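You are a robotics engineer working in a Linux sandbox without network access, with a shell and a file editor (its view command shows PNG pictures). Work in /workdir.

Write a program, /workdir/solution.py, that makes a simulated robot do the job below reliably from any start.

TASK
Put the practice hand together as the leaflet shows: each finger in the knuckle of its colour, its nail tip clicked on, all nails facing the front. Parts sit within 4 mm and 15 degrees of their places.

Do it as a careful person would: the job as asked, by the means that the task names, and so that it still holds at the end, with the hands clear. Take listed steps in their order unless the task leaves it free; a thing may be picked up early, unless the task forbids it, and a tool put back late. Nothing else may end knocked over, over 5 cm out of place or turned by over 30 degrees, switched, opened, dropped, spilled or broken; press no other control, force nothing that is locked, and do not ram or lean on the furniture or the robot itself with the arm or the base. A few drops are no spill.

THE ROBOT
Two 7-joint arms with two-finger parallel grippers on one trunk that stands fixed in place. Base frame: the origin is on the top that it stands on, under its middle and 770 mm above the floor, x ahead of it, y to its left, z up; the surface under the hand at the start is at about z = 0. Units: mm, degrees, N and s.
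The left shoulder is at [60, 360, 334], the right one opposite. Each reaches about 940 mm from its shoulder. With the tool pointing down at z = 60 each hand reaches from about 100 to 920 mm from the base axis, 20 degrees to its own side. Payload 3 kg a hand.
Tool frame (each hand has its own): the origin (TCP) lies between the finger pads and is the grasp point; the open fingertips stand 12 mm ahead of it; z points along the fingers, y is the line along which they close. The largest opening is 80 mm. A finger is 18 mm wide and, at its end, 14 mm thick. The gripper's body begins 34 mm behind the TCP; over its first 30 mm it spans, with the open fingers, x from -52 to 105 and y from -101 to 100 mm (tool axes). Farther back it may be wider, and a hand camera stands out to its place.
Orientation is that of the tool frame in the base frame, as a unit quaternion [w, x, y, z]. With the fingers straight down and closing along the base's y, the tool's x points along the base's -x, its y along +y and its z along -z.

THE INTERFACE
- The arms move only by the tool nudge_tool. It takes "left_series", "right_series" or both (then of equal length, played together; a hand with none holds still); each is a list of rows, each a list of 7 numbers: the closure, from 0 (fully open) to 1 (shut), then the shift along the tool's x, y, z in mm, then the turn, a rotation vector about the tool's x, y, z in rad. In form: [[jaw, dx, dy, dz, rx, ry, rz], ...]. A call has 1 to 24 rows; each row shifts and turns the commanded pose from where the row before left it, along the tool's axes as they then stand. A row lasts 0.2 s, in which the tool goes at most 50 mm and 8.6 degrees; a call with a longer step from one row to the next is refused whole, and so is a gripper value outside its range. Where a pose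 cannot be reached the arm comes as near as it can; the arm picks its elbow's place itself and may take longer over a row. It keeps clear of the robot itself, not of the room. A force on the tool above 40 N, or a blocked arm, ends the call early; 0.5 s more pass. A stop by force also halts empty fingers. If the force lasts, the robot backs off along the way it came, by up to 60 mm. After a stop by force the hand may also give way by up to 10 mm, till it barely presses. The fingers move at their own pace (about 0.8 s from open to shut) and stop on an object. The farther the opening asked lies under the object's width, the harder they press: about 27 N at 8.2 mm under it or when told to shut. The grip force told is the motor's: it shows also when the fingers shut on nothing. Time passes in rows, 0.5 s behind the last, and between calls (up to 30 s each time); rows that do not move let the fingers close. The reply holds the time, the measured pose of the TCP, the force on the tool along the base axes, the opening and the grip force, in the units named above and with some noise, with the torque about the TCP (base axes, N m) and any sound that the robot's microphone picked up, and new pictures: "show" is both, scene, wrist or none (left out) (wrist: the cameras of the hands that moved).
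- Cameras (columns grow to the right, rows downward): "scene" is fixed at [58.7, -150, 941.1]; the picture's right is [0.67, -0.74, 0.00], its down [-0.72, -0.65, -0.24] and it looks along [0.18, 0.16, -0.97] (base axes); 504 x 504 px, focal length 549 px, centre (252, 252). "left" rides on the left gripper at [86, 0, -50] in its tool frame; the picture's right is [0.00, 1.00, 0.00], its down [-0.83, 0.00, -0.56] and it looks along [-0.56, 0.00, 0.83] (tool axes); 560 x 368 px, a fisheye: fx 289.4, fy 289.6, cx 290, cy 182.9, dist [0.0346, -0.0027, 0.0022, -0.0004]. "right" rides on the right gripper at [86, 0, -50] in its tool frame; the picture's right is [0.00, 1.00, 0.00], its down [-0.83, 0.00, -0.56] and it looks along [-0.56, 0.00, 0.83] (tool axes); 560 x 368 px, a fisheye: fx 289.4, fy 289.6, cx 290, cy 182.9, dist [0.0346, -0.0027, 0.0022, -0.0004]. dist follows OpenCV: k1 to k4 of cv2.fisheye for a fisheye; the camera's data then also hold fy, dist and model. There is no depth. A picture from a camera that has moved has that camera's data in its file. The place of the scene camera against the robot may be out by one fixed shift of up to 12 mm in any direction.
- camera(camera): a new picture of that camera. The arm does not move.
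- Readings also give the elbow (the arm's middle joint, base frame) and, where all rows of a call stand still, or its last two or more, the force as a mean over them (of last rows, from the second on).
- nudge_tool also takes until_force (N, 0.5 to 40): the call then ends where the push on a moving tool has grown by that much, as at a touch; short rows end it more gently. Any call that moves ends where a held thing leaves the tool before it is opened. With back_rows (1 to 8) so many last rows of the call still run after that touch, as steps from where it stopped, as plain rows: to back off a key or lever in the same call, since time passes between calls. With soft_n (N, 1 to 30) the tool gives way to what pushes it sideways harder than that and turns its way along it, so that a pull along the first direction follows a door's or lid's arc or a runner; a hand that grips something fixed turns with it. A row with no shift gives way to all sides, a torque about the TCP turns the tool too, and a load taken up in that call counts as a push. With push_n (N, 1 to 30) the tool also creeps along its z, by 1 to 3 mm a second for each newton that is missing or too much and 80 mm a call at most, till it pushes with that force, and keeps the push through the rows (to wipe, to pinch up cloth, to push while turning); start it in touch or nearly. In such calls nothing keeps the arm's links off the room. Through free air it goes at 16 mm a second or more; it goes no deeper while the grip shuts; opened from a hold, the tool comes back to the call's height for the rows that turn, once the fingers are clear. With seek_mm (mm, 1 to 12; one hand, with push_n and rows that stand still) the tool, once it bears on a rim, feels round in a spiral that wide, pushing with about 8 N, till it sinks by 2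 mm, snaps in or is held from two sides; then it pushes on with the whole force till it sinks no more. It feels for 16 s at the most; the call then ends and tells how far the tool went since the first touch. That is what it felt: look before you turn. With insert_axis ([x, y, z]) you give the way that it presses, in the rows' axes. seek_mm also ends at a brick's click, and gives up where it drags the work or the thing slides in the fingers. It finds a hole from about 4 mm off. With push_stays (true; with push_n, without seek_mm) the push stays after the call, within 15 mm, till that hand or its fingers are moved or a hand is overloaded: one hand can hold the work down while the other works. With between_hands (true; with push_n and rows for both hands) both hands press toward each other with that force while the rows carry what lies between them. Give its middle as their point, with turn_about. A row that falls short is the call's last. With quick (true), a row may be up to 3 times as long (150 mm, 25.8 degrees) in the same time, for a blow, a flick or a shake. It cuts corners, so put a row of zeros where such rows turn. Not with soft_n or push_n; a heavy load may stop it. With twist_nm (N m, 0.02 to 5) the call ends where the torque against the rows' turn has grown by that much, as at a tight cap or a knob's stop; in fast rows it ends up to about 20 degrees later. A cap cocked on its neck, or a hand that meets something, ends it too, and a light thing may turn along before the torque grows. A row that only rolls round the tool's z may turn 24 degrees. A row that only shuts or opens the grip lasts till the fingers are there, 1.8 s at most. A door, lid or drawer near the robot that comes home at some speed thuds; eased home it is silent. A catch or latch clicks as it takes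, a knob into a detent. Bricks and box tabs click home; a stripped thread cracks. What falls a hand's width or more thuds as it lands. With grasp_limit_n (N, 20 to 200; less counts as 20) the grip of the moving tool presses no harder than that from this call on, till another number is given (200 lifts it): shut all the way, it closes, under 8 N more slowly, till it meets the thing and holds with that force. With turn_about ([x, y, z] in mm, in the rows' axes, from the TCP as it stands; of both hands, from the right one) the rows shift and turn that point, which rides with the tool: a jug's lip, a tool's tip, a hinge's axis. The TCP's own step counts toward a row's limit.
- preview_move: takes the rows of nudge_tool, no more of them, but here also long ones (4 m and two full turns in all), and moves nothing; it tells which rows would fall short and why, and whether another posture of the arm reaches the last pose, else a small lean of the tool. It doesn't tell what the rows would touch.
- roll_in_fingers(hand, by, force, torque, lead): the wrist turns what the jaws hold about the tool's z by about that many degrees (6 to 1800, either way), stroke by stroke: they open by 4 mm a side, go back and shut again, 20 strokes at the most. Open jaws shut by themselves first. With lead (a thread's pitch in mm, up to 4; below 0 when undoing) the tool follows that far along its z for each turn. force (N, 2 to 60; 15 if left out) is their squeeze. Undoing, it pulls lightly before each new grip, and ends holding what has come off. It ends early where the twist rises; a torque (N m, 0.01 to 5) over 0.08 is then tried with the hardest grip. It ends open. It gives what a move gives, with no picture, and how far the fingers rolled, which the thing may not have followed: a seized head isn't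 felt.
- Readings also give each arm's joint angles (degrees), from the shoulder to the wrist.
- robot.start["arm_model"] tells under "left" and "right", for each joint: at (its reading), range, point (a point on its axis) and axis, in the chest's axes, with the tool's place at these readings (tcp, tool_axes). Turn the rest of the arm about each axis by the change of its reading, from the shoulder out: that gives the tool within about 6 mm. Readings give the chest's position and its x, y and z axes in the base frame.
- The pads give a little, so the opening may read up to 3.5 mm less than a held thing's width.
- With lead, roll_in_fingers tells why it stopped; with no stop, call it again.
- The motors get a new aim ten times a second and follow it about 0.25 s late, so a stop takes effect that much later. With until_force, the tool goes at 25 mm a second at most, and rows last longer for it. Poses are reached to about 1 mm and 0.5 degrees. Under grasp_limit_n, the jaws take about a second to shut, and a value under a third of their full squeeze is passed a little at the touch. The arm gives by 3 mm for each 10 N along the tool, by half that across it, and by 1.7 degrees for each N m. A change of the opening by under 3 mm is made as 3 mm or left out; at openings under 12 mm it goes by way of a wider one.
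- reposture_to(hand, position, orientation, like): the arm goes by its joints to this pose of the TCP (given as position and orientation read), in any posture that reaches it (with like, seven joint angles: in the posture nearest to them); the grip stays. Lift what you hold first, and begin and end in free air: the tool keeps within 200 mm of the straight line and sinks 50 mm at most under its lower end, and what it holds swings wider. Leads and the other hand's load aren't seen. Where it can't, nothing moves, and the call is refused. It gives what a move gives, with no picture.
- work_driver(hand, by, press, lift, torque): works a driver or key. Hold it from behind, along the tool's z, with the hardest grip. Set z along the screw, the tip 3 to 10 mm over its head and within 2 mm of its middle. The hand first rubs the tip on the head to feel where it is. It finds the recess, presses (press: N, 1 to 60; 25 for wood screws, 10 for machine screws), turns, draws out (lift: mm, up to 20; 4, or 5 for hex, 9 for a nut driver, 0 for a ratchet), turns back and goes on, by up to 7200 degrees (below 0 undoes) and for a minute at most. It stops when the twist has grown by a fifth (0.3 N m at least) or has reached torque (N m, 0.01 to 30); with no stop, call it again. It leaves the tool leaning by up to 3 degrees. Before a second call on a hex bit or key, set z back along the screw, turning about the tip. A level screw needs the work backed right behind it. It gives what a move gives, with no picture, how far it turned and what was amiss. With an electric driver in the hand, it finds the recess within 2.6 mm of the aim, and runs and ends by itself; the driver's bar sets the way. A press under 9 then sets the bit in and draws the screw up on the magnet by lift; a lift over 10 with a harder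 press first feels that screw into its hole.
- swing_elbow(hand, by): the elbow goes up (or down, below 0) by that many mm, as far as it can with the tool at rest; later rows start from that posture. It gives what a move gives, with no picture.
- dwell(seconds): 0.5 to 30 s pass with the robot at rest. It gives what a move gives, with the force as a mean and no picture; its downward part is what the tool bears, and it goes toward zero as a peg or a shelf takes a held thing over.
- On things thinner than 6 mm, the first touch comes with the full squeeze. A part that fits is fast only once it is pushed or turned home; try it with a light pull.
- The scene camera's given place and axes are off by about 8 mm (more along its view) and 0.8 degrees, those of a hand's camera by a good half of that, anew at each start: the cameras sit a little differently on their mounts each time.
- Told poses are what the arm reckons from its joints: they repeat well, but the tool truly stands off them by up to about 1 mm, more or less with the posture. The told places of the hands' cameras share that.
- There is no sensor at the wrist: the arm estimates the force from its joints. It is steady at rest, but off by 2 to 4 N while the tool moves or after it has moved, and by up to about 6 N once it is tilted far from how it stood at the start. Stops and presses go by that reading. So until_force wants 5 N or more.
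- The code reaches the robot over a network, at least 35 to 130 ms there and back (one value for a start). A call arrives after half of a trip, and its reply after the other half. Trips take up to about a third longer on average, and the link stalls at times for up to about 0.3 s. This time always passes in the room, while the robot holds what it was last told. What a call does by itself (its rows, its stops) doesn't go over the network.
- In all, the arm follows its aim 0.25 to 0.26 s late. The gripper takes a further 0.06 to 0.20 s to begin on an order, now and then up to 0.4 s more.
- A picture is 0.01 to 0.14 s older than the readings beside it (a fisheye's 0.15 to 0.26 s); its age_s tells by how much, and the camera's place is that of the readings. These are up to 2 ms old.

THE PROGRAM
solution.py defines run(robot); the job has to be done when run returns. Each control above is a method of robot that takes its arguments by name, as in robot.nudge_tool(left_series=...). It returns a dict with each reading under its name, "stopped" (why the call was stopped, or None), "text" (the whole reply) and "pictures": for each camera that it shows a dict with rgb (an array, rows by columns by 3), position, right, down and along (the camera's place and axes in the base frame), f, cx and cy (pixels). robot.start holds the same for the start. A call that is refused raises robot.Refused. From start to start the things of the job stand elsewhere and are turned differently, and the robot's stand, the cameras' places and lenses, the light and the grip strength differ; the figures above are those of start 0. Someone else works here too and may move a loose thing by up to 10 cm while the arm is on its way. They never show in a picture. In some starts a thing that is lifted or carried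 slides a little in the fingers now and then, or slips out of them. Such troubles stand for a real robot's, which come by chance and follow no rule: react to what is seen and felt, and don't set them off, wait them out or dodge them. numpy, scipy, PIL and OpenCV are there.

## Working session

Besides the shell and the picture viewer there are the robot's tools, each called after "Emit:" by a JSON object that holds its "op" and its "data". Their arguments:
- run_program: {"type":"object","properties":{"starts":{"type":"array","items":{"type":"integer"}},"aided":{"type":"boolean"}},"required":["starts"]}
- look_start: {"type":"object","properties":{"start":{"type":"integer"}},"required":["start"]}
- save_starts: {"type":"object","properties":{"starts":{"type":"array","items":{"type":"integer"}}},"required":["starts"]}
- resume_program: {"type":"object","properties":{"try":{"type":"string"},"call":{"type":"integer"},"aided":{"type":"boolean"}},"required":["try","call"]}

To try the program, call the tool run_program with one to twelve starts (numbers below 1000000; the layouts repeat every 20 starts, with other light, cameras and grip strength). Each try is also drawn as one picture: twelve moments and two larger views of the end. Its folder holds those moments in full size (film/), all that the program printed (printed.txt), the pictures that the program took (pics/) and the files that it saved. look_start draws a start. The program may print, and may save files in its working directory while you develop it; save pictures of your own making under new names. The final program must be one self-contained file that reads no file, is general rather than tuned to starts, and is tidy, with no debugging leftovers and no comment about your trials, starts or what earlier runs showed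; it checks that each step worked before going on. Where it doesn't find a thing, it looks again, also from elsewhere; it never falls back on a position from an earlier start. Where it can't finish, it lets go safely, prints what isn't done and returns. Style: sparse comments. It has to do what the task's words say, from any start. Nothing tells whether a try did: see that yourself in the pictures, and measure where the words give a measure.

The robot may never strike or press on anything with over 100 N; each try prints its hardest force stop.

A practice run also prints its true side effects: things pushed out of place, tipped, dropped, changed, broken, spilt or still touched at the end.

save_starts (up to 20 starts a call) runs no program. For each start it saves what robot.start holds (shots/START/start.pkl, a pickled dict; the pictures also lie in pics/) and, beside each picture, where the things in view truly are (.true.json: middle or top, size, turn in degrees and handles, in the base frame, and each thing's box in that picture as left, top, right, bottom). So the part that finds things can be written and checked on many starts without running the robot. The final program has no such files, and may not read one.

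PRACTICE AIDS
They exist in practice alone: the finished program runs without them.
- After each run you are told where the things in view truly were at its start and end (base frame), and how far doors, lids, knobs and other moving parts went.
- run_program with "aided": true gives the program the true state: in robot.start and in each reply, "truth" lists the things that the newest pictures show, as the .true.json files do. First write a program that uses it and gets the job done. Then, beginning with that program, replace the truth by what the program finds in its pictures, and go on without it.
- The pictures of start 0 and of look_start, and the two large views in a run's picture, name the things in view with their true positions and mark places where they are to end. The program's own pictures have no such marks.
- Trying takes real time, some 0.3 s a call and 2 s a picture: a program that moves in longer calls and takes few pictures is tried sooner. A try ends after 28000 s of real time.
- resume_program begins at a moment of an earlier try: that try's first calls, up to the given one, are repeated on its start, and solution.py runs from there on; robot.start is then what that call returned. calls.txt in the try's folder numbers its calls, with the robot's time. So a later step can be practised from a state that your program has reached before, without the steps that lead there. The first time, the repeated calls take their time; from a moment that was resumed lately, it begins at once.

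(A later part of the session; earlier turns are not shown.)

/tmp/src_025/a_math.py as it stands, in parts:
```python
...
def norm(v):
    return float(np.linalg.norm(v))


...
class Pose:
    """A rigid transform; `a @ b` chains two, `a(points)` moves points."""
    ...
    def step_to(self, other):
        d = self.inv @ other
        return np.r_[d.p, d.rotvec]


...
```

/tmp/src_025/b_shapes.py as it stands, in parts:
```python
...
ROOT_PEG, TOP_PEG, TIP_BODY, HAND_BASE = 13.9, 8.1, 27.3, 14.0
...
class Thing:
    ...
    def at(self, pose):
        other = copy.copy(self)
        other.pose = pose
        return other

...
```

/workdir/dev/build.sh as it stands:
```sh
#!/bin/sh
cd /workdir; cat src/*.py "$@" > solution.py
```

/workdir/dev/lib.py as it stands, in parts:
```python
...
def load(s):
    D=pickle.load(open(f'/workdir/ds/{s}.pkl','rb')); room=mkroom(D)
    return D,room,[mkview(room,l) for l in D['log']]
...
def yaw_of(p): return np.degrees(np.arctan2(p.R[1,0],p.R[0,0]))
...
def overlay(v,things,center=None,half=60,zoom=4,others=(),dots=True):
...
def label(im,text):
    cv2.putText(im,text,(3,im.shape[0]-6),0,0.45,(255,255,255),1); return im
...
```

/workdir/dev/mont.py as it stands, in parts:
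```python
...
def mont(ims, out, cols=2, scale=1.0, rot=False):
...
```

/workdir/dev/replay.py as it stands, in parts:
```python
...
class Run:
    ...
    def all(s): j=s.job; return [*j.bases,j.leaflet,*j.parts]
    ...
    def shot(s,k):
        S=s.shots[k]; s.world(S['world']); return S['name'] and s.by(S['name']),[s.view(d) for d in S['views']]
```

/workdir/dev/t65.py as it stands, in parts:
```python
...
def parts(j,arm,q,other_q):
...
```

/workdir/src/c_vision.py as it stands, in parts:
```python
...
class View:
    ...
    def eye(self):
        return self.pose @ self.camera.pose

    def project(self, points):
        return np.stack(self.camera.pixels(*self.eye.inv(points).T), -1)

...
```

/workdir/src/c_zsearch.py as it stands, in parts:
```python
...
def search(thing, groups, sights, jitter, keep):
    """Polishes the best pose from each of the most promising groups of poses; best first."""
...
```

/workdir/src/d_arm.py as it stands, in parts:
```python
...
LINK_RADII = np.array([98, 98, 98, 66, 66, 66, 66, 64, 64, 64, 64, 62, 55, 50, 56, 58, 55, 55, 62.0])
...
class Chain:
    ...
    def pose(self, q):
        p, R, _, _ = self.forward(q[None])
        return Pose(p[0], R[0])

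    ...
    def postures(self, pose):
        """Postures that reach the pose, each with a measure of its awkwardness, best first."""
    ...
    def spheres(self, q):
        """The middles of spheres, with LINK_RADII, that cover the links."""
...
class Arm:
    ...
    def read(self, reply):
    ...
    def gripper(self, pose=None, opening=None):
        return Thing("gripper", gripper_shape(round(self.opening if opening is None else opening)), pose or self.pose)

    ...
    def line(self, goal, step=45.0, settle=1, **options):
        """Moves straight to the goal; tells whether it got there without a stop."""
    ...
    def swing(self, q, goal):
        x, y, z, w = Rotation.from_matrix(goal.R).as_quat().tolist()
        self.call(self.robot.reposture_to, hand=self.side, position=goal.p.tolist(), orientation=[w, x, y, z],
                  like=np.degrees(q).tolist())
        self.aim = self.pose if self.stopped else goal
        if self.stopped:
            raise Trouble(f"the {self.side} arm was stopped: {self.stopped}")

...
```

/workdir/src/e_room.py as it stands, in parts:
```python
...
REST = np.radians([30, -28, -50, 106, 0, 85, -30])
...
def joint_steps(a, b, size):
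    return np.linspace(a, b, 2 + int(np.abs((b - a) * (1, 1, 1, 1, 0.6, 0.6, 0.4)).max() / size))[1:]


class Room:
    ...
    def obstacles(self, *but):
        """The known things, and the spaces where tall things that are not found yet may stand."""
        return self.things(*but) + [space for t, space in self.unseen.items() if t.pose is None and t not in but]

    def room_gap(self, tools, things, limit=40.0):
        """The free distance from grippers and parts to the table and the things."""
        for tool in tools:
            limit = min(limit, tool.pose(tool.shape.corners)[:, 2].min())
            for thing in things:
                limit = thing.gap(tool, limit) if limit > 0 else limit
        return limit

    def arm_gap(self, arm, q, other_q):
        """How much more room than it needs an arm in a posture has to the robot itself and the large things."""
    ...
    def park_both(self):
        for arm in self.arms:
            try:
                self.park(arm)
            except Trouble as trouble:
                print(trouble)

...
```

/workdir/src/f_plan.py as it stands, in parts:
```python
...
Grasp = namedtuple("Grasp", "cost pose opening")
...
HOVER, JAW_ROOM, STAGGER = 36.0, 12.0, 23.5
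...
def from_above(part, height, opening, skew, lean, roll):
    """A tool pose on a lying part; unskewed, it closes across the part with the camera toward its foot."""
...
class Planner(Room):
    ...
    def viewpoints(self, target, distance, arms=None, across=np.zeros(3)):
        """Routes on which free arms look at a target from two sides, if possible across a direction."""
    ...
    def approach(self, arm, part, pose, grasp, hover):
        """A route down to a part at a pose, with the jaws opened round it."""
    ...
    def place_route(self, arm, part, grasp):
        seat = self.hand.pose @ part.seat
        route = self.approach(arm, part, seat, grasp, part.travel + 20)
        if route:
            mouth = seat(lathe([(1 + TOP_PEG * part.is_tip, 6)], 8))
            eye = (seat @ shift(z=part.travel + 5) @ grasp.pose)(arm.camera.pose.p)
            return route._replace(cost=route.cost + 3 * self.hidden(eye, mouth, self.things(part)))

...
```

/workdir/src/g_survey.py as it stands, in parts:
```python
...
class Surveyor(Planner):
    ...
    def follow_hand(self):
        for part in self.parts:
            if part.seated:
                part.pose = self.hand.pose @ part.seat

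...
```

```bash
cd /workdir && cat > dev/e24.py <<'EOF'
def SETUP(job):
    def work():
        arm = job.arms[0]
        for a in job.arms:
            a.line(Pose(a.aim.p + (-40, 0, max(0, 380 - a.aim.p[2])), a.aim.R))
        job.park_both()
        base = np.array([30, -25, -10, 120, 100, 20, -90.])
        def to(qd):
            q = np.radians(qd)
            try:
                arm.swing(q, arm.chain.pose(q))
                return '%.0f' % np.degrees(np.abs(arm.q - q).max())
            except Trouble as t:
                return 'R'
        for q in joint_steps(arm.q, np.radians(base), 0.7): to(np.degrees(q))
        print(arm.pose.p, file=_LOG)
        for j7 in (-200, -180, -150, -120, -90, -60, -30, 0, 30, 60, 90, 110):
            out = []
            for j6 in (20, 10, 0, -5, -10, -15, -20, -25, -30):
                b = base.copy(); b[6] = j7; b[5] = j6
                out.append('%d:%s' % (j6, to(b)))
                if out[-1][-1] == 'R' or float(out[-1].split(':')[1]) > 20: break
            print('J7', j7, *out, file=_LOG, flush=True)
            b = base.copy(); b[6] = j7; to(b)
        to(base)
        for k, vals in ((4, (130, 145, 150, 155, 160)), (3, (150, 160, 165, 170)), (3, (90, 60, 45, 30, 20, 12))):
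            out = []
            for v in vals:
                b = base.copy(); b[k] = v
                out.append('%d:%s' % (v, to(b)))
            print('J', k + 1, *out, arm.pose.p, file=_LOG, flush=True)
            b = base.copy(); b[k] = (base[k] + vals[-1]) / 2; to(b); to(base)
    job.work = work
EOF
sh dev/build.sh dev/dbg.py dev/e24.py
```

```text
(no output)
```

Emit:
{"op": "run_program", "data": {"starts": [25]}}

```text
start 25: the program ran to its end; ended at 180 s after 150 calls; force stops 0; side effects: none; picture: runs/030_start25/film.png
truly, at the start (base frame, mm): practice hand middle [315.0, -30.0, 66.0], turned 22.0 degrees; practice thumb middle [239.0, 356.0, 10.0], turned 6.0 degrees; practice index finger middle [340.0, 175.0, 40.0], turned -102.0 degrees; practice middle finger middle [263.0, 248.0, 45.0], turned -74.0 degrees; practice ring finger middle [332.0, 229.0, 42.0], turned -57.0 degrees; practice little finger middle [272.0, 192.0, 34.0], turned -92.0 degrees; red nail tip middle [230.0, -245.0, 31.0], turned -81.0 degrees; yellow nail tip middle [301.0, -244.0, 31.0], turned -56.0 degrees; green nail tip middle [252.0, -276.0, 21.0], turned -129.0 degrees; blue nail tip middle [279.0, -194.0, 31.0], turned -74.0 degrees; purple nail tip middle [308.0, -294.0, 20.0], turned 151.0 degrees; practice hand leaflet middle [602.0, -42.0, 133.0], turned -72.0 degrees; finger block middle [302.0, 225.0, 10.0], turned -81.0 degrees; nail tip board middle [274.0, -256.0, 9.0], turned -66.0 degrees
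truly, at the end (base frame, mm): practice hand middle [315.0, -30.0, 66.0], turned 22.0 degrees; practice thumb middle [239.0, 356.0, 10.0], turned 6.0 degrees; practice index finger middle [340.0, 175.0, 40.0], turned -102.0 degrees; practice middle finger middle [263.0, 248.0, 45.0], turned -74.0 degrees; practice ring finger middle [332.0, 229.0, 42.0], turned -57.0 degrees; practice little finger middle [272.0, 192.0, 34.0], turned -92.0 degrees; red nail tip middle [230.0, -245.0, 31.0], turned -81.0 degrees; yellow nail tip middle [301.0, -244.0, 31.0], turned -56.0 degrees; green nail tip middle [252.0, -276.0, 21.0], turned -129.0 degrees; blue nail tip middle [279.0, -194.0, 31.0], turned -74.0 degrees; purple nail tip middle [308.0, -294.0, 20.0], turned 151.0 degrees
```

```bash
cd /workdir && cat runs/030_start25/log.txt | cut -c1-200
```

```text
[593.  196.2 677.4]
J7 -200 20:3 10:3 0:3 -5:5 -10:4 -15:1 -20:1 -25:1 -30:1
J7 -180 20:1 10:3 0:4 -5:2 -10:5 -15:5 -20:4 -25:2 -30:1
J7 -150 20:1 10:1 0:4 -5:5 -10:6 -15:5 -20:2 -25:2 -30:1
J7 -120 20:1 10:3 0:3 -5:5 -10:8 -15:3 -20:2 -25:2 -30:1
J7 -90 20:0 10:2 0:2 -5:0 -10:2 -15:3 -20:2 -25:1 -30:1
J7 -60 20:0 10:2 0:1 -5:3 -10:6 -15:0 -20:1 -25:1 -30:0
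J7 -30 20:1 10:2 0:2 -5:3 -10:1 -15:3 -20:1 -25:0 -30:1
J7 0 20:1 10:2 0:1 -5:3 -10:5 -15:4 -20:2 -25:1 -30:0
J7 30 20:1 10:2 0:1 -5:0 -10:3 -15:1 -20:2 -25:1 -30:2
J7 60 20:1 10:1 0:2 -5:3 -10:2 -15:2 -20:2 -25:1 -30:2
J7 90 20:1 10:1 0:2 -5:3 -10:4 -15:3 -20:2 -25:1 -30:2
J7 110 20:0 10:3 0:2 -5:3 -10:0 -15:1 -20:8 -25:17 -30:4
J 5 130:3 145:0 150:1 155:2 160:3 [588.8 188.5 668.8]
J 4 150:2 160:0 165:1 170:1 [393.  235.2 200.5]
J 4 90:1 60:1 45:1 30:1 20:4 12:5 [-163.1  528.3 1228.1]
c150 t180 r70 end
```

```bash
cd /workdir && sed -n 386,396p runs/028_start38/calls.txt; sed -n 262,270p runs/028_start38/log.txt | cut -c1-200; sed -n 383,390p runs/028_start30/calls.txt;  sed -n 241,248p runs/028_start25/calls.txt; sed -n 150,156p runs/028_start25/log.txt | cut -c1-200
```

```text
386 556.8 s nudge_tool
387 558.6 s nudge_tool
388 559.4 s nudge_tool
389 559.4 s camera
390 561.8 s reposture_to
391 563.7 s reposture_to
392 564.8 s nudge_tool
393 567.3 s reposture_to
394 569.2 s reposture_to
395 572.2 s reposture_to
396 574.4 s reposture_to
c378 t540 r471 shares thumb nail tip 285.07 320.95 0.91
c381 t549 r476 fit#90 thumb nail tip 0.80 [-0.37  0.29 -0.42  0.17  0.13 -4.17]
c382 t551 r477   step [ 0.81 -0.08 30.91 -0.17  0.17 -0.12] [ 0.72 -0.17]
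c383 t552 r477   step [-0.16 -1.12 26.11 -0.17  0.17 -0.12] [-0.24 -1.19]
c385 t555 r479 grip -0.20 [-0.52  0.01 -0.29] [-1.2  0.   0.9]
c389 t559 r482 load#91 thumb nail tip 0.71 [ 0.04  0.65 -0.04  0.01  0.   -0.41]
c391 t564 r486 trouble#92 the left arm cannot move so: it found no way there; nothing moved @ assemble:1491 step:1505 insert:1617 take_over:1100 travel:1054 swing:929 call:892
c419 t606 r532 bases ['nail tip board', 'finger block', 'practice hand']
c419 t606 r533 either way [np.float32(22783.477), np.float32(-11571.727)]
383 575.3 s nudge_tool
384 575.3 s camera
385 578.3 s reposture_to
386 580.2 s reposture_to
387 581.6 s nudge_tool
388 582.6 s nudge_tool
389 584.8 s reposture_to
390 586.8 s reposture_to
241 383.5 s reposture_to
242 385.8 s reposture_to
243 387.5 s reposture_to
244 389.5 s reposture_to
245 391.3 s nudge_tool
246 392.7 s nudge_tool
247 393.7 s nudge_tool
248 396.0 s nudge_tool
c232 t367 r306 fit#37 thumb finger 0.72 [  0.53   0.33   0.11   1.14  -0.11 -36.21]
c233 t368 r306   step [-0.4   0.48 31.78 -0.06  0.09 -0.05] [-0.45  0.45]
c234 t369 r307   step [-0.39 -0.76 26.78 -0.09  0.2  -0.16] [-0.48 -0.81]
c236 t373 r308 grip 26.50 [-1.14 -0.63  0.14] [0.9 1.5 1.9]
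c238 t377 r312 set down thumb finger [ 410.63 -208.86   17.48]
c244 t390 r322 trouble#38 the right arm cannot move so: it found no way there; nothing moved @ assemble:1491 step:1517 relocate:1691 set_down:1704 take_over:1100 travel:1053 swing:929 call:892
c246 t393 r324   !nudge_tool stopped in row 4 (right hand): the held thing left the tool; the commanded pose is now the measured one ['heard: thud']
```

```bash
cd /workdir && cat > dev/e25.py <<'EOF'
FROM = ('028_start38', 92)
def SETUP(job):
    def work():
        arm = job.arms[0]; part = arm.load
        job.surveyed = True; job.follow_hand()
        route = job.place_route(arm, part, Grasp(0, arm.hold.inv, 2 * part.radius + JAW_ROOM))
        q0 = arm.q.copy(); p0 = arm.aim
        print('from', np.degrees(q0).round(), p0.p, 'to', np.degrees(route.q).round(), route.poses[0].p, file=_LOG)
        def to(q, pose=None, like=True):
            pose = pose or arm.chain.pose(q)
            x, y, z, w = Rotation.from_matrix(pose.R).as_quat().tolist()
            try:
                arm.read(arm.robot.reposture_to(hand=arm.side, position=pose.p.tolist(), orientation=[w, x, y, z], **({'like': np.degrees(q).tolist()} if like else {})))
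                arm.aim = pose
                return 'ok %s' % np.degrees(arm.q - q).round()
            except arm.robot.Refused as t:
                return 'R ' + str(t)
        for k in range(3): print('same', to(route.q, route.poses[0]), file=_LOG, flush=True)
        rows = [[1.0, *map(float, arm.aim.step_to(route.poses[0]))]]
        print(arm.robot.preview_move(left_series=rows)['text'][:600], file=_LOG)
        for f in np.arange(1, 11) / 10:
            q = q0 + f * (route.q - q0)
            print(f, arm.chain.pose(q).p.round(), to(q), file=_LOG, flush=True)
        rows = [[1.0, *map(float, arm.aim.step_to(route.poses[0]))]]
        print(arm.robot.preview_move(left_series=rows)['text'][:600], file=_LOG)
    job.work = work
EOF
sh dev/build.sh dev/dbg.py dev/e25.py
```

```text
(no output)
```

Emit:
{"op": "resume_program", "data": {"try": "028_start38", "call": 391}}

```text
start 38: the program ran to its end; ended at 573 s after 15 calls; force stops 0; side effects: wj thumb tip is still touched; picture: runs/031_start38/film.png
truly, at the start (base frame, mm): practice hand middle [264.0, -2.0, 66.0], turned -79.0 degrees; practice thumb middle [358.0, 277.0, 29.0], turned -75.0 degrees; practice index finger middle [363.0, 168.0, 40.0], turned -107.0 degrees; practice middle finger middle [294.0, 248.0, 45.0], turned -79.0 degrees; practice ring finger middle [360.0, 222.0, 42.0], turned -62.0 degrees; practice little finger middle [296.0, 192.0, 34.0], turned -97.0 degrees; red nail tip middle [230.0, -197.0, 31.0], turned -110.0 degrees; yellow nail tip middle [292.0, -231.0, 31.0], turned -85.0 degrees; green nail tip middle [226.0, -237.0, 21.0], turned -101.0 degrees; blue nail tip middle [297.0, -176.0, 31.0], turned -103.0 degrees; purple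 nail tip middle [286.0, -286.0, 31.0], turned -81.0 degrees; practice hand leaflet middle [592.0, -80.0, 133.0], turned -96.0 degrees; finger block middle [330.0, 221.0, 10.0], turned -87.0 degrees
truly, at the end (base frame, mm): practice hand middle [264.0, -2.0, 66.0], turned -79.0 degrees; practice thumb middle [251.0, 66.0, 98.0], turned -79.0 degrees; practice index finger middle [257.0, 36.0, 147.0], turned -79.0 degrees; practice middle finger middle [262.0, 9.0, 156.0], turned -79.0 degrees; practice ring finger middle [266.0, -17.0, 150.0], turned -80.0 degrees; practice little finger middle [272.0, -43.0, 133.0], turned -80.0 degrees; red nail tip middle [243.0, 99.0, 270.0], turned -78.0 degrees; yellow nail tip middle [255.0, 42.0, 191.0], turned -77.0 degrees; green nail tip middle [226.0, -237.0, 21.0], turned -101.0 degrees; blue nail tip middle [267.0, -22.0, 197.0], turned -77.0 degrees; purple nail tip middle [273.0, -52.0, 170.0], turned -78.0 degrees; finger block middle [330.0, 221.0, 10.0], turned -87.0 degrees; nail tip board middle [262.0, -228.0, 9.0], turned -95.0 degrees; practice hand leaflet middle [592.0, -80.0, 133.0], turned -96.0 degrees
```

```bash
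cd /workdir && cat runs/031_start38/log.txt | cut -c1-700
```

```text
from [  83.  -21.  -20.  142.   99.    2. -108.] [355.24 -63.07 389.67] to [  99.  -38.  -39.  155.  151.  -26. -159.] [243.49  98.61 267.79]
same R it found no way there; nothing moved
same R it found no way there; nothing moved
same R it found no way there; nothing moved
every row is in reach
0.1 [357. -45. 381.] ok [-3.  0.  2.  1. -2.  1.  3.]
0.2 [357. -27. 371.] ok [-6.  0.  5.  1. -5.  2.  6.]
0.3 [353.  -9. 358.] ok [ 2. -0. -1.  0. -2. -1.  2.]
0.4 [346.   9. 345.] ok [ 0. -1.  1.  2. -7.  0.  8.]
0.5 [336.  26. 330.] ok [ -1.  -1.   3.   3. -12.   0.  14.]
0.6 [324.  42. 316.] ok [ 1. -1.  0.  1. -6. -0.  6.]
0.7 [308.  58. 302.] ok [ 2. -1. -1.  1. -4. -1.  4.]
0.8 [289.  72. 289.] ok [ 2. -1. -0.  1. -6. -1.  7.]
0.9 [267.  86. 277.] ok [ 3. -1. -1.  1. -5. -1.  6.]
1.0 [243.  99. 268.] ok [ 3. -2. -1.  1. -5. -1.  5.]
every row is in reach
c12 t573 r279 end
```

```bash
cd /workdir
cat > dev/t71.py <<'EOF'
from replay import *
r=Run('028_start37'); j=r.job
print([ (k,S['tag']) for k,S in enumerate(r.shots) if S['tag'] in('survey','trouble')])
r.shot(len(r.shots)-1); p=j.fingers[4]
print(p.pose.p,p.pose.R[:,2],p.centre, [a.chain.shoulder for a in j.arms], j.block.pose.p, yaw_of(j.block.pose))
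for a in j.arms:
    s=a.chain.spheres(REST); g=a.gripper(a.chain.pose(REST),40); c=g.pose(g.shape.corners)
    print(a.side,a.chain.pose(REST).p,(s-LINK_RADII[:,None]).min(0),(s+LINK_RADII[:,None]).max(0),c.min(0),c.max(0))
EOF
cd dev; python3 t71.py; grep -n -v "  step\|shares" ../runs/028_start36/log.txt | sed -n '/load#8[34]/,$p' | cut -c1-190 | head -70
```

```text
[(0, 'survey'), (37, 'trouble'), (38, 'survey'), (39, 'trouble'), (40, 'survey'), (41, 'trouble'), (42, 'survey'), (43, 'trouble'), (44, 'survey'), (45, 'trouble')]
[170.41 295.35  11.1 ] [-0. -0.  1.] [170.4  295.34  20.7 ] [array([ 60. , 360.1, 334. ]), array([  60. , -359.9,  334. ])] [296.43 221.87   0.47] 90.99960401860251
left [487.45 574.29 552.69] [-100.37  243.87  -58.  ] [516.94 701.98 829.53] [361.09 489.99 530.76] [531.75 710.15 691.01]
right [ 487.58 -574.08  552.64] [-100.34 -701.75  -58.  ] [ 517.09 -243.67  829.49] [ 361.22 -709.93  530.71] [ 531.89 -489.77  690.96]
258:c383 t528 r443 load#84 thumb nail tip 0.78 [ 0.01  0.26  0.41 -0.15  0.01 23.39]
259:c385 t532 r447 trouble#85 the left arm cannot move so: it found no way there; nothing moved @ assemble:1491 step:1505 insert:1617 take_over:1100 travel:1054 swing:929 call:892
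260:c414 t578 r494 bases ['nail tip board', 'practice hand', 'finger block']
261:c414 t578 r494 either way [np.float32(21459.145), np.float32(-11097.635)]
262:c414 t578 r495 bases met 0.69
266:c425 t599 r517 calibrated 0.79 [array([-7.22, -0.38, -0.14,  0.33,  0.21,  0.15]), array([ 2.37, -1.12, -4.27, -0.55, -0.03,  0.22])]
267:c425 t599 r517 survey#86 
268:     practice hand [299.8 -34.3  65.6] z1.00 yaw-78 
269:     finger block [290.6 213.   10.3] z1.00 yaw78 
270:     nail tip board [ 274.2 -228.3    5.4] z1.00 yaw-88 
271:     leaflet [ 578.  -130.3  132.5] z1.00 yaw-73 
272:     middle finger [297.4 -23.6 156.7] z1.00 yaw-78 
273:     ring finger [303.1 -50.4 150.5] z0.99 yaw-78 
274:     index finger [291.7   3.4 147.5] z0.99 yaw-78 
275:     little finger [308.3 -75.  133.2] z0.97 yaw-78 
276:     thumb finger [285.5  33.   98.2] z0.84 yaw-78 
277:     middle nail tip [ 241.1 -285.9   21.2] z-0.02 yaw-98 
278:     ring nail tip [303.8 -55.4 197.8] z0.99 yaw-78 
279:     index nail tip [ 302.1 -240.4   21.2] z-0.01 yaw99 
280:     little nail tip [310.  -84.5 171.5] z0.97 yaw-78
281:c434 t613 r532 load#87 thumb nail tip 0.66 [-0.01  0.08  0.4  -0.19 -0.13 -0.84]
282:c434 t613 r532 base#88 practice hand 0.84 [-1.34  0.55 -0.    0.    0.    0.08]
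283:c434 t613 r532 base#89 thumb finger 0.73 [ 0.23 -0.25 -0.    0.39  0.09 -0.06]
285:c437 t620 r542 loose 0.47 0.64
286:c437 t620 r542 load#90 thumb nail tip 0.64 [0. 0. 0. 0. 0. 0.]
287:c437 t620 r542 base#91 practice hand 0.72 [ 2.16  0.06  0.   -0.    0.   -0.01]
288:c437 t620 r542 base#92 thumb finger 0.70 [-1.   -0.26  0.2   0.53 -0.42 -0.06]
290:c440 t624 r550 load#93 thumb nail tip 0.67 [ 0.01  0.15 -0.04 -0.06 -0.01  0.96]
291:c440 t624 r550 base#94 practice hand 0.70 [ 0.07 -0.1  -0.   -0.    0.    0.01]
292:c440 t624 r551 base#95 thumb finger 0.72 [-1.04 -0.24  0.39  0.54 -0.38  0.48]
297:c444 t630 r560   !nudge_tool stopped in row 13 (left hand): the force on the tool changed by as much as was asked; the commanded pose now lies on the row's line, as far along as the tool
298:c444 t630 r560 down -0.98 [-0.68 -0.72 -0.92  0.15 -0.25 -0.14] [-0.3  1.6 -0.1] True
299:c449 t634 r564 seated#96 thumb nail tip
301:c450 t635 r566 fetch middle nail tip left 0.68 False
303:c461 t660 r582 fit#97 middle nail tip 0.84 [ 0.18  0.38  0.17  0.59 -1.15 -0.01]
306:c465 t665 r584 grip -1.30 [-0.32 -0.22  0.21] [-0.6 -0.1  0.7]
307:c469 t669 r588 load#98 middle nail tip 0.84 [ 0.1  -0.13  0.23 -0.02  0.16 -8.77]
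308:c469 t669 r589 handover middle nail tip 1.25 [400.12   5.86 332.92] [400.   -17.32 347.32]
309:c479 t682 r600 fit#99 middle nail tip 0.84 [-1.98 -0.01  1.7  -2.82  7.44 -9.55]
310:c480 t683 r602 handover middle nail tip 1.23 [400.12   5.86 272.92] [400.   -17.32 287.32]
311:c492 t696 r614 fit#100 middle nail tip 0.82 [-1.94  0.06  1.75 -3.71  7.4   0.32]
314:c496 t702 r618 grip -0.20 [0.74 0.42 0.26] [3.  1.1 2.2]
315:c500 t705 r621 load#101 middle nail tip 0.66 [-0.07  0.67  1.07 -0.03  0.58 -3.86]
316:c506 t716 r631 loose 0.49 0.74
317:c506 t716 r631 load#102 middle nail tip 0.74 [0. 0. 0. 0. 0. 0.]
318:c506 t716 r631 base#103 practice hand 0.92 [-0.01 -0.7  -0.   -0.    0.   -0.08]
319:c506 t716 r632 base#104 middle finger 0.81 [ 0.48  1.07  0.05 -0.43  0.13  0.13]
321:c509 t720 r636 load#105 middle nail tip 0.76 [ 0.01  0.15 -0.05 -0.13  0.    0.88]
322:c509 t720 r637 base#106 practice hand 0.85 [ 0.01  0.26 -0.    0.    0.   -0.01]
323:c509 t720 r637 base#107 middle finger 0.78 [ 0.59  1.12  0.22 -0.52  0.11  0.1 ]
325:c512 t722 r641 load#108 middle nail tip 0.75 [ 0.02  0.03 -0.01 -0.16  0.04  0.14]
326:c512 t722 r641 base#109 practice hand 0.87 [ 0.01  0.02 -0.    0.    0.    0.02]
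327:c512 t722 r642 base#110 middle finger 0.80 [ 0.61  1.07  0.26 -0.51  0.17  0.09]
332:c516 t728 r650   !nudge_tool ['heard: snap']
333:c516 t728 r650 down 0.03 [-0.02 -0.93  0.02  0.08 -0.   -0.09] [-1.   1.1 12.3] True
334:c521 t733 r655 seated#111 middle nail tip
336:c522 t734 r657 fetch index nail tip left 0.95 False
338:c532 t757 r670 fit#112 index nail tip 0.79 [ -0.13  -0.14   0.15   0.48  -0.94 -10.66]
341:c536 t763 r674 grip -1.70 [ 0.27  0.44 -0.03] [0.1 0.3 0.7]
342:c540 t767 r677 load#113 index nail tip 0.84 [-0.08 -0.15  1.13 -0.06 -0.26 11.13]
343:c540 t767 r678 handover index nail tip 2.20 [400.15   2.92 273.14] [400.   -17.32 287.32]
344:c551 t782 r689 fit#114 index nail tip 0.82 [-0.93  0.53  0.6   0.24  0.88 -3.07]
347:c555 t788 r692 grip -0.60 [-0.28  0.16 -0.19] [1.2 2.6 2.5]
348:c559 t791 r695 load#115 index nail tip 0.67 [ 0.02  0.74  0.52 -0.09  0.42 -4.16]
349:c562 t798 r700   !reposture_to stopped (right hand): the held thing left the tool; the commanded pose is now the measured one ['heard: thud']
350:c562 t798 r700 trouble#116 the index nail tip slipped out @ assemble:1491 step:1505 insert:1617 take_over:1100 travel:1053 swing:929 call:890 read:875
351:c594 t847 r731 bases ['nail tip board', 'finger block', 'practice hand']
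352:c594 t847 r732 either way [np.float32(20090.277), np.float32(-8417.336)]
353:c594 t847 r732 bases met 0.77
357:c617 t888 r758 calibrated 0.85 [array([-6.35, -0.47, -0.38,  0.34,  0.05,  0.11]), array([ 1.54, -1.86, -3.54, -0.66,  0.09,  0.18])]
```

```bash
cd /workdir && python3 - <<'EOF'
import json
d=json.load(open('shots/17/pics/000_scene.true.json'))
for t in (d if isinstance(d,list) else d.get('things',d)):
    if 'thumb' in str(t)[:60]: print(t)
EOF
grep -n "thumb" runs/028_start37/log.txt | cut -c1-150 | head -30; ls runs/028_start37 runs/028_start37/film
```

```text
{'name': 'practice thumb', 'centre': [172.0, 297.0, 10.0], 'size': [21.0, 21.0, 48.0], 'yaw': -98.0, 'tilt': 89, 'foot_top_z': [-3.0, 23.0], 'box': [79, 147, 101, 165]}
16:c72 t117 r105 turn thumb finger 0 0.00
17:c72 t117 r105 confirm thumb finger 0.00 [174. 297.  12.]
22:c72 t117 r106 confirm thumb nail tip 0.77 [ 223. -211.   23.]
32:c76 t132 r129 turn thumb finger 0.08 63.31
33:c76 t132 r129 confirm thumb finger 0.76 [174. 296.  10.]
38:c76 t132 r130 confirm thumb nail tip 0.77 [ 223. -211.   23.]
49:     thumb finger [173.6 295.9   9.9] z-0.00 yaw-99 
54:     thumb nail tip [ 223.5 -210.8   22.8] z-0.00 yaw163
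159:c281 t438 r377 turn thumb finger 0.12 88.04
160:c281 t438 r377 confirm thumb finger 0.76 [174. 297.  11.]
165:c281 t438 r377 confirm thumb nail tip 0.75 [ 224. -211.   23.]
167:c285 t450 r391 turn thumb finger 0.10 55.83
168:c285 t450 r391 confirm thumb finger 0.66 [174. 296.  10.]
173:c285 t450 r391 confirm thumb nail tip 0.75 [ 224. -211.   23.]
184:     thumb finger [173.7 296.4  10.2] z-0.01 yaw-99 
189:     thumb nail tip [ 223.6 -210.8   23.2] z-0.01 yaw160
202:c356 t570 r485 turn thumb finger 0.02 166.67
203:c356 t570 r485 confirm thumb finger 0.69 [174. 297.  11.]
208:c356 t570 r485 confirm thumb nail tip 0.77 [ 224. -211.   23.]
210:c360 t583 r498 turn thumb finger 0.03 75.86
211:c360 t583 r498 confirm thumb finger 0.62 [173. 296.  10.]
216:c360 t583 r499 confirm thumb nail tip 0.77 [ 224. -211.   23.]
227:     thumb finger [173.2 296.2   9.7] z-0.00 yaw-98 
232:     thumb nail tip [ 223.6 -211.    23.2] z-0.02 yaw158
245:c425 t691 r578 turn thumb finger 0 0.00
246:c425 t691 r578 confirm thumb finger 0.00 [173. 298.  11.]
251:c425 t691 r579 confirm thumb nail tip 0.74 [ 223. -211.   23.]
253:c429 t704 r591 turn thumb finger 0.11 73.53
254:c429 t704 r591 confirm thumb finger 0.75 [173. 296.  10.]
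259:c429 t704 r591 confirm thumb nail tip 0.74 [ 223. -211.   23.]
runs/028_start37:
calls.txt
data.pkl
film
film.png
log.txt
pics
printed.txt
s001_fit.jpg
s002_load.jpg
s003_load.jpg
s004_base.jpg
s005_load.jpg
s006_base.jpg
s007_load.jpg
s008_base.jpg
s009_seated.jpg
s010_fit.jpg
s011_load.jpg
s012_load.jpg
s013_base.jpg
s014_load.jpg
s015_base.jpg
s016_load.jpg
s017_base.jpg
s018_seated.jpg
s019_fit.jpg
s020_load.jpg
s021_load.jpg
s022_base.jpg
s023_load.jpg
s024_base.jpg
s025_load.jpg
s026_base.jpg
s027_seated.jpg
s028_fit.jpg
s029_load.jpg
s030_load.jpg
s031_base.jpg
s032_load.jpg
s033_base.jpg
s034_load.jpg
s035_base.jpg
s036_seated.jpg
solution.py

runs/028_start37/film:
00_0s.png
01_44s.png
02_67s.png
03_103s.png
04_160s.png
05_205s.png
06_295s.png
07_371s.png
08_518s.png
09_717s.png
10_802s.png
11_897s.png
```

```bash
cd /workdir && grep -n "thumb finger" runs/028_start37/log.txt | cut -c1-150 | tail -8; cat > dev/t72.py <<'EOF'
from t65 import *
r=Run('028_start37'); j=r.job
r.shot(37); p=j.fingers[4]
print(p.pose.p,p.pose.R[:,2],p.centre)
low, high = (-ROOT_PEG, p.length + TOP_PEG)
ways=[(0,p.length/2,2*p.radius+JAW_ROOM),(90,(low+high)/2,high-low+JAW_ROOM),(25,p.length/2,2.5*p.radius+2*JAW_ROOM),(-25,p.length/2,2.5*p.radius+2*JAW_ROOM)]
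for skew,h,op in ways:
  for flip in (0,180):
    for lean in (-55,-45,-34,-24,-12,0,12,24,34,45,55):
      for roll in (0,10,-10):
        g=from_above(p,h,op,skew+flip,lean,roll)
        if g is None: continue
        tool=p.pose@g
        gap=j.room_gap([j.arms[0].gripper(tool,op)],j.obstacles(p),8)
        for arm in j.arms:
            ps_=arm.chain.postures(tool)
            if not ps_: continue
            gaps=[j.arm_gap(arm,q,REST) for _,q in ps_[:8]]; b=int(np.argmax(gaps))
            if gaps[b]>-14 and gap>0: print(skew+flip,lean,roll,arm.side,'room %.1f'%gap,'arm %.0f'%gaps[b],np.degrees(ps_[b][1]).round(),parts(j,arm,ps_[b][1],REST)[:110], bool(j.approach(arm,p,p.pose,Grasp(0,g,op),HOVER)))
EOF
cd dev; python3 t72.py
```

```text
309:c541 t897 r731 confirm thumb finger 0.34 [171. 296.  22.]
311:c541 t897 r732 turn thumb finger 0.04 87.66
312:c541 t897 r732 confirm thumb finger 0.34 [168. 296.  22.]
314:c541 t897 r733 turn thumb finger 0.04 57.19
315:c541 t897 r733 confirm thumb finger 0.31 [168. 296.  23.]
317:c541 t897 r734 turn thumb finger 0.10 11.44
318:c541 t897 r734 confirm thumb finger 0.39 [170. 295.  21.]
329:     thumb finger [170.4 295.3  20.7] z1.00 yaw-12 
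[183.09 294.34   9.96] [-0.99  0.16 -0.  ] [173.61 295.86   9.94]
0 -24 0 right room 1.0 arm -12 [ 39.  62.  43.  94. -21.  42. -89.] link 18-2 25 post 14-1 181 grip 1 [ 60. 360.  90.  98.] -2 at [-53. -19. -44.] own 128 False
25 -24 0 right room 1.2 arm -7 [ 37.  60.  42. 103. -27.  26. -61.] link 18-2 27 post 14-1 135 grip 1 [ 60. 360.  90.  98.] 3 at [-53.  19. -44.] own 125 False
-25 -34 0 right room 1.3 arm -7 [  87.   61.  -20.   74.   47.   76. -146.] link 14-3 19 post 9-11 31 grip 0 [ 60. 360.  40.  98.] 3 at [-14. -98. -33.] own 128 False
```

View /workdir/shots/17/pics/000_scene.png

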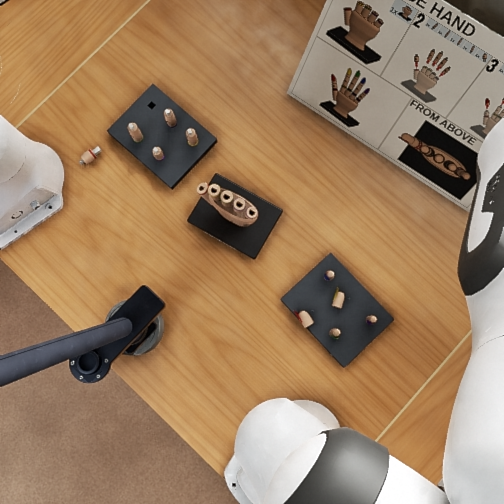

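```bash
cd /workdir && cat > dev/t72.py <<'EOF'
from t65 import *
r=Run('028_start37'); j=r.job
r.shot(37); p=j.fingers[4]
for h in (4,-1,-7):
 for skew in (0,15,30,45):
    op=2.5*p.radius+2*JAW_ROOM if skew else 2*p.radius+JAW_ROOM
    for lean in (-28,-22,-16):
      for roll in (0,8,-8):
        g=from_above(p,h,op,skew,lean,roll)
        if g is None: continue
        tool=p.pose@g
        gap=j.room_gap([j.arms[0].gripper(tool,op)],j.obstacles(p),8)
        for arm in j.arms:
            ps_=arm.chain.postures(tool)
            if not ps_: continue
            gaps=[j.arm_gap(arm,q,REST) for _,q in ps_[:8]]; b=int(np.argmax(gaps))
            if gaps[b]>-4 and gap>0: print(h,skew,lean,roll,arm.side,'room %.1f'%gap,'arm %.0f'%gaps[b],parts(j,arm,ps_[b][1],REST)[:95], bool(j.approach(arm,p,p.pose,Grasp(0,g,op),HOVER)))
EOF
cd dev; python3 t72.py
```

```text
4 15 -22 0 right room 1.3 arm -2 link 18-2 30 post 9-13 163 grip 1 [ 60. 360.  90.  98.] 8 at [-53. -19. -44.] own 126 False
4 30 -22 0 right room 1.3 arm -4 link 14-3 25 post 9-13 88 grip 1 [ 60. 360.  90.  98.] 6 at [-53.  19. -44.] own 125 False
-1 0 -22 0 right room 1.4 arm -1 link 18-2 33 post 14-1 177 grip 1 [ 60. 360.  90.  98.] 9 at [-53. -19. -44.] own 128 False
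-1 15 -22 0 right room 1.4 arm 3 link 18-2 35 post 14-1 154 grip 1 [ 60. 360.  90.  98.] 13 at [-53. -19. -44.] own 127 True
-1 30 -22 0 right room 1.3 arm 1 link 14-3 27 post 9-13 90 grip 1 [ 60. 360.  90.  98.] 11 at [-53.  19. -44.] own 125 True
-1 45 -22 0 left room 1.3 arm -2 link 8-33 152 post 8-14 152 grip 48 [ 60. 360.  90.  98.] 8 at [-53.  19. -44.] own 31 False
-1 45 -22 0 right room 1.3 arm -2 link 18-2 31 post 14-1 107 grip 1 [ 60. 360.  90.  98.] 8 at [-53.  19. -44.] own 124 False
-7 0 -22 0 right room 1.4 arm 4 link 18-2 39 post 9-12 162 grip 1 [ 60. 360.  90.  98.] 14 at [-53. -19. -44.] own 128 True
-7 0 -16 0 right room 1.4 arm -2 link 18-2 25 post 9-13 155 grip 1 [ 60. 360.  90.  98.] 8 at [-53. -19. -44.] own 127 False
-7 15 -22 0 right room 1.4 arm 9 link 18-2 41 post 14-1 161 grip 1 [ 60. 360.  90.  98.] 19 at [-53. -19. -44.] own 126 True
-7 15 -16 0 right room 1.4 arm 2 link 18-2 27 post 14-1 154 grip 1 [ 60. 360.  90.  98.] 12 at [-53.  -7. -47.] own 127 True
-7 30 -22 0 right room 1.3 arm 6 link 18-2 40 post 14-1 135 grip 1 [ 60. 360.  90.  98.] 16 at [-53.  19. -44.] own 125 True
-7 30 -16 0 right room 1.3 arm -0 link 18-2 26 post 14-1 135 grip 1 [ 60. 360.  90.  98.] 10 at [-53.  19. -44.] own 126 False
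-7 45 -16 0 left room 0.0 arm -2 link 8-33 153 post 8-14 153 grip 48 [ 60. 360.  90.  98.] 8 at [-53.  19. -44.] own -7 False
-7 45 -16 0 right room 0.0 arm -2 link 18-2 23 post 14-1 118 grip 1 [ 60. 360.  90.  98.] 8 at [-53.  19. -44.] own 125 False
```

```bash
cd /workdir && sed -n 283,320p runs/028_start37/log.txt | grep -v "nail tip" | cut -c1-150; cat > dev/t73.py <<'EOF'
from replay import *
r=Run('028_start37'); j=r.job
r.shot(37); true=j.fingers[4].pose
_,views=r.shot(44); p=j.fingers[4]
c=true(p.shape.centre)
ims=[]
for v in views:
    px=v.project(c)
    if (np.abs(px-v.camera.size/2)<v.camera.size/2).all(): ims.append(label(overlay(v,[p.at(true)],c,45,3),'%.0f'%norm(v.eye.p-c)))
print(len(views),len(ims))
cv2.imwrite('/workdir/v/a.png',mont(ims,5))
EOF
cd dev; head -20 mont.py; python3 t73.py
```

```text
c491 t806 r666 calibrated 0.83 [array([-1.13,  0.11, 10.06, -0.48, -0.14,  0.1 ]), array([-0.88,  3.25,  7.  ,  0.3 , -0.45, -0.01])]
c491 t806 r666 shares middle finger 4824.96 6654.69 0.73
c491 t806 r666 shares ring finger 3353.27 4338.66 0.78
c491 t806 r666 shares index finger 2693.94 4153.92 0.66
c491 t806 r666 shares little finger 1526.09 2119.75 0.73
c491 t806 r671 turn thumb finger 0 0.00
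c491 t806 r671 confirm thumb finger 0.00 [172. 297.  10.]
c491 t806 r671 parts 6 6 1
c491 t806 r677 turn thumb finger 0 0.00
c491 t806 r677 confirm thumb finger 0.00 [172. 297.  10.]
c491 t806 r678 parts 6 6 0
c491 t806 r678 parts 0 1 0
c541 t897 r730 turn thumb finger 0.08 148.39
c541 t897 r730 confirm thumb finger 0.29 [168. 298.  21.]
c541 t897 r730 parts 1 1 0
c541 t897 r731 turn thumb finger 0.07 26.30
c541 t897 r731 confirm thumb finger 0.34 [171. 296.  22.]
c541 t897 r731 parts 1 1 0
c541 t897 r732 turn thumb finger 0.04 87.66
c541 t897 r732 confirm thumb finger 0.34 [168. 296.  22.]
c541 t897 r732 parts 1 1 0
c541 t897 r733 turn thumb finger 0.04 57.19
c541 t897 r733 confirm thumb finger 0.31 [168. 296.  23.]
c541 t897 r733 parts 1 1 0
c541 t897 r734 turn thumb finger 0.10 11.44
c541 t897 r734 confirm thumb finger 0.39 [170. 295.  21.]
c541 t897 r734 parts 1 1 0
c541 t897 r734 survey#44 
import sys, cv2, numpy as np
def mont(ims, out, cols=2, scale=1.0, rot=False):
    ims=[cv2.imread(i) if isinstance(i,str) else i for i in ims]
    if rot: ims=[i[::-1,::-1] for i in ims]
    ims=[cv2.resize(i,None,fx=scale,fy=scale,interpolation=cv2.INTER_CUBIC) for i in ims]
    h=max(i.shape[0] for i in ims); w=max(i.shape[1] for i in ims)
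    rows=(len(ims)+cols-1)//cols
    W=np.zeros((rows*h,cols*w,3),np.uint8)
    for k,i in enumerate(ims):
        W[(k//cols)*h:(k//cols)*h+i.shape[0],(k%cols)*w:(k%cols)*w+i.shape[1]]=i
    cv2.imwrite(out,W)
if __name__=='__main__':
    mont(sys.argv[5:],sys.argv[1],int(sys.argv[2]),float(sys.argv[3]),int(sys.argv[4]))
23 14Traceback (most recent call last):
  File "/workdir/dev/t73.py", line 11, in <module>
    cv2.imwrite('/workdir/v/a.png',mont(ims,5))
                                   ~~~~^^^^^^^
  File "/workdir/dev/mont.py", line 11, in mont
    cv2.imwrite(out,W)
    ~~~~~~~~~~~^^^^^^^
cv2.error: OpenCV(4.12.0) :-1: error: (-5:Bad argument) in function 'imwrite'
> Overload resolution failed:
>  - Expected 'filename' to be a str or path-like object
>  - Expected 'filename' to be a str or path-like object
```

```bash
cd /workdir && cat runs/028_start37/printed.txt | cut -c1-200 | head -20; cat > dev/t73.py <<'EOF'
from t65 import *
r=Run('028_start37'); j=r.job
r.shot(44); j.fingers[4].pose=None
for d in (190,230,270):
    t=time.time(); rs=j.viewpoints(np.array([172,297,10.]),d); print(d,[(x.arm.side,x.poses[0].p.round(),round(x.cost,1)) for x in rs],time.time()-t)
r.shot(42); j.fingers[4].pose=None
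for d in (190,230,270):
    t=time.time(); rs=j.viewpoints(np.array([172,297,10.]),d); print(d,[(x.arm.side,x.poses[0].p.round(),round(x.cost,1)) for x in rs],time.time()-t)
EOF
cd dev; python3 t73.py
```

```text
no part that is due can be found and reached
no part that is due can be found and reached
no part that is due can be found and reached
no part that is due can be found and reached
no part that is due can be found and reached
too many troubles
190 [] 0.7041902542114258
230 [('right', array([213., 270., 154.]), np.float64(0.7))] 0.6961157321929932
270 [('right', array([205., 234., 187.]), np.float64(0.0))] 0.6676278114318848
190 [] 0.6909012794494629
230 [('right', array([213., 270., 154.]), np.float64(0.7))] 0.6912157535552979
270 [('right', array([205., 234., 187.]), np.float64(0.0))] 0.6661434173583984
```

```bash
cd /workdir && python3 - <<'EOF'
import glob,re,collections
vals=[]
for f in sorted(glob.glob('runs/02[68]*/log.txt')):
    cur=[]
    for l in open(f):
        m=re.search(r'confirm (.*?) (\d\.\d\d) (\[.*\])',l)
        if m: cur.append((float(m[2]),m[1],m[3],f[5:16],l.split()[0]))
        m=re.search(r' parts (\d+) (\d+) (\d+)',l)
        if m:
            if m[3]=='0': vals+=cur
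            cur=[]
vals.sort()
print(len(vals)); 
for v in vals[:45]: print(*v)
EOF
```

```text
179
0.0 thumb finger [172. 297.  10.] 028_start37 c491
0.29 thumb finger [168. 298.  21.] 028_start37 c541
0.31 thumb finger [168. 296.  23.] 028_start37 c541
0.34 thumb finger [168. 296.  22.] 028_start37 c541
0.34 thumb finger [171. 296.  22.] 028_start37 c541
0.39 thumb finger [170. 295.  21.] 028_start37 c541
0.59 thumb nail tip [423. 134.  12.] 028_start31 c608
0.62 index finger [340. 171.  41.] 028_start28 c79
0.62 thumb finger [173. 296.  10.] 028_start37 c360
0.63 thumb finger [370. 235.  24.] 028_start30 c73
0.63 thumb finger [472. 272.  12.] 028_start28 c374
0.64 thumb finger [ 537. -264.   11.] 028_start25 c322
0.65 middle finger [470. 151.  40.] 028_start29 c303
0.66 thumb finger [169. 171.  25.] 028_start27 c80
0.66 thumb finger [174. 296.  10.] 028_start37 c285
0.66 thumb finger [347. 368.  10.] 026_start21 c81
0.67 ring nail tip [ 310. -196.   33.] 028_start37 c491
0.68 ring nail tip [ 310. -195.   33.] 028_start37 c285
0.68 thumb finger [314. 377.  11.] 028_start32 c79
0.69 ring nail tip [ 279. -194.   33.] 028_start25 c322
0.69 ring nail tip [ 310. -195.   33.] 028_start37 c360
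0.69 thumb finger [211. 363.   9.] 028_start28 c79
0.7 index finger [325. 172.  40.] 028_start32 c79
0.7 ring finger [332. 228.  43.] 026_start21 c81
0.7 thumb finger [239. 355.  11.] 028_start25 c85
0.71 index finger [300. 178.  41.] 028_start27 c80
0.71 index finger [329. 174.  41.] 026_start21 c81
0.71 middle nail tip [ 239. -273.   32.] 028_start37 c76
0.71 ring finger [336. 226.  44.] 028_start28 c79
0.72 little finger [239. 213.  35.] 028_start27 c80
0.72 middle nail tip [ 239. -273.   33.] 028_start37 c429
0.72 middle nail tip [ 243. -239.   32.] 028_start31 c68
0.73 index finger [339. 175.  41.] 028_start25 c85
0.73 index finger [343. 165.  41.] 028_start29 c69
0.73 index nail tip [ 306. -216.   31.] 028_start34 c69
0.73 index nail tip [ 313. -242.   31.] 028_start32 c79
0.73 ring finger [289. 241.  43.] 028_start33 c71
0.73 ring finger [331. 229.  44.] 028_start25 c85
0.73 ring nail tip [ 310. -195.   32.] 028_start37 c76
0.73 thumb finger [300. 321.  24.] 028_start29 c69
0.73 thumb finger [369. 237.  24.] 028_start33 c71
0.73 thumb nail tip [ 222. -196.   31.] 026_start21 c81
0.73 thumb nail tip [ 224. -211.   23.] 028_start37 c491
0.74 index finger [362. 187.  41.] 028_start34 c69
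0.74 index finger [363. 168.  41.] 028_start38 c69
```

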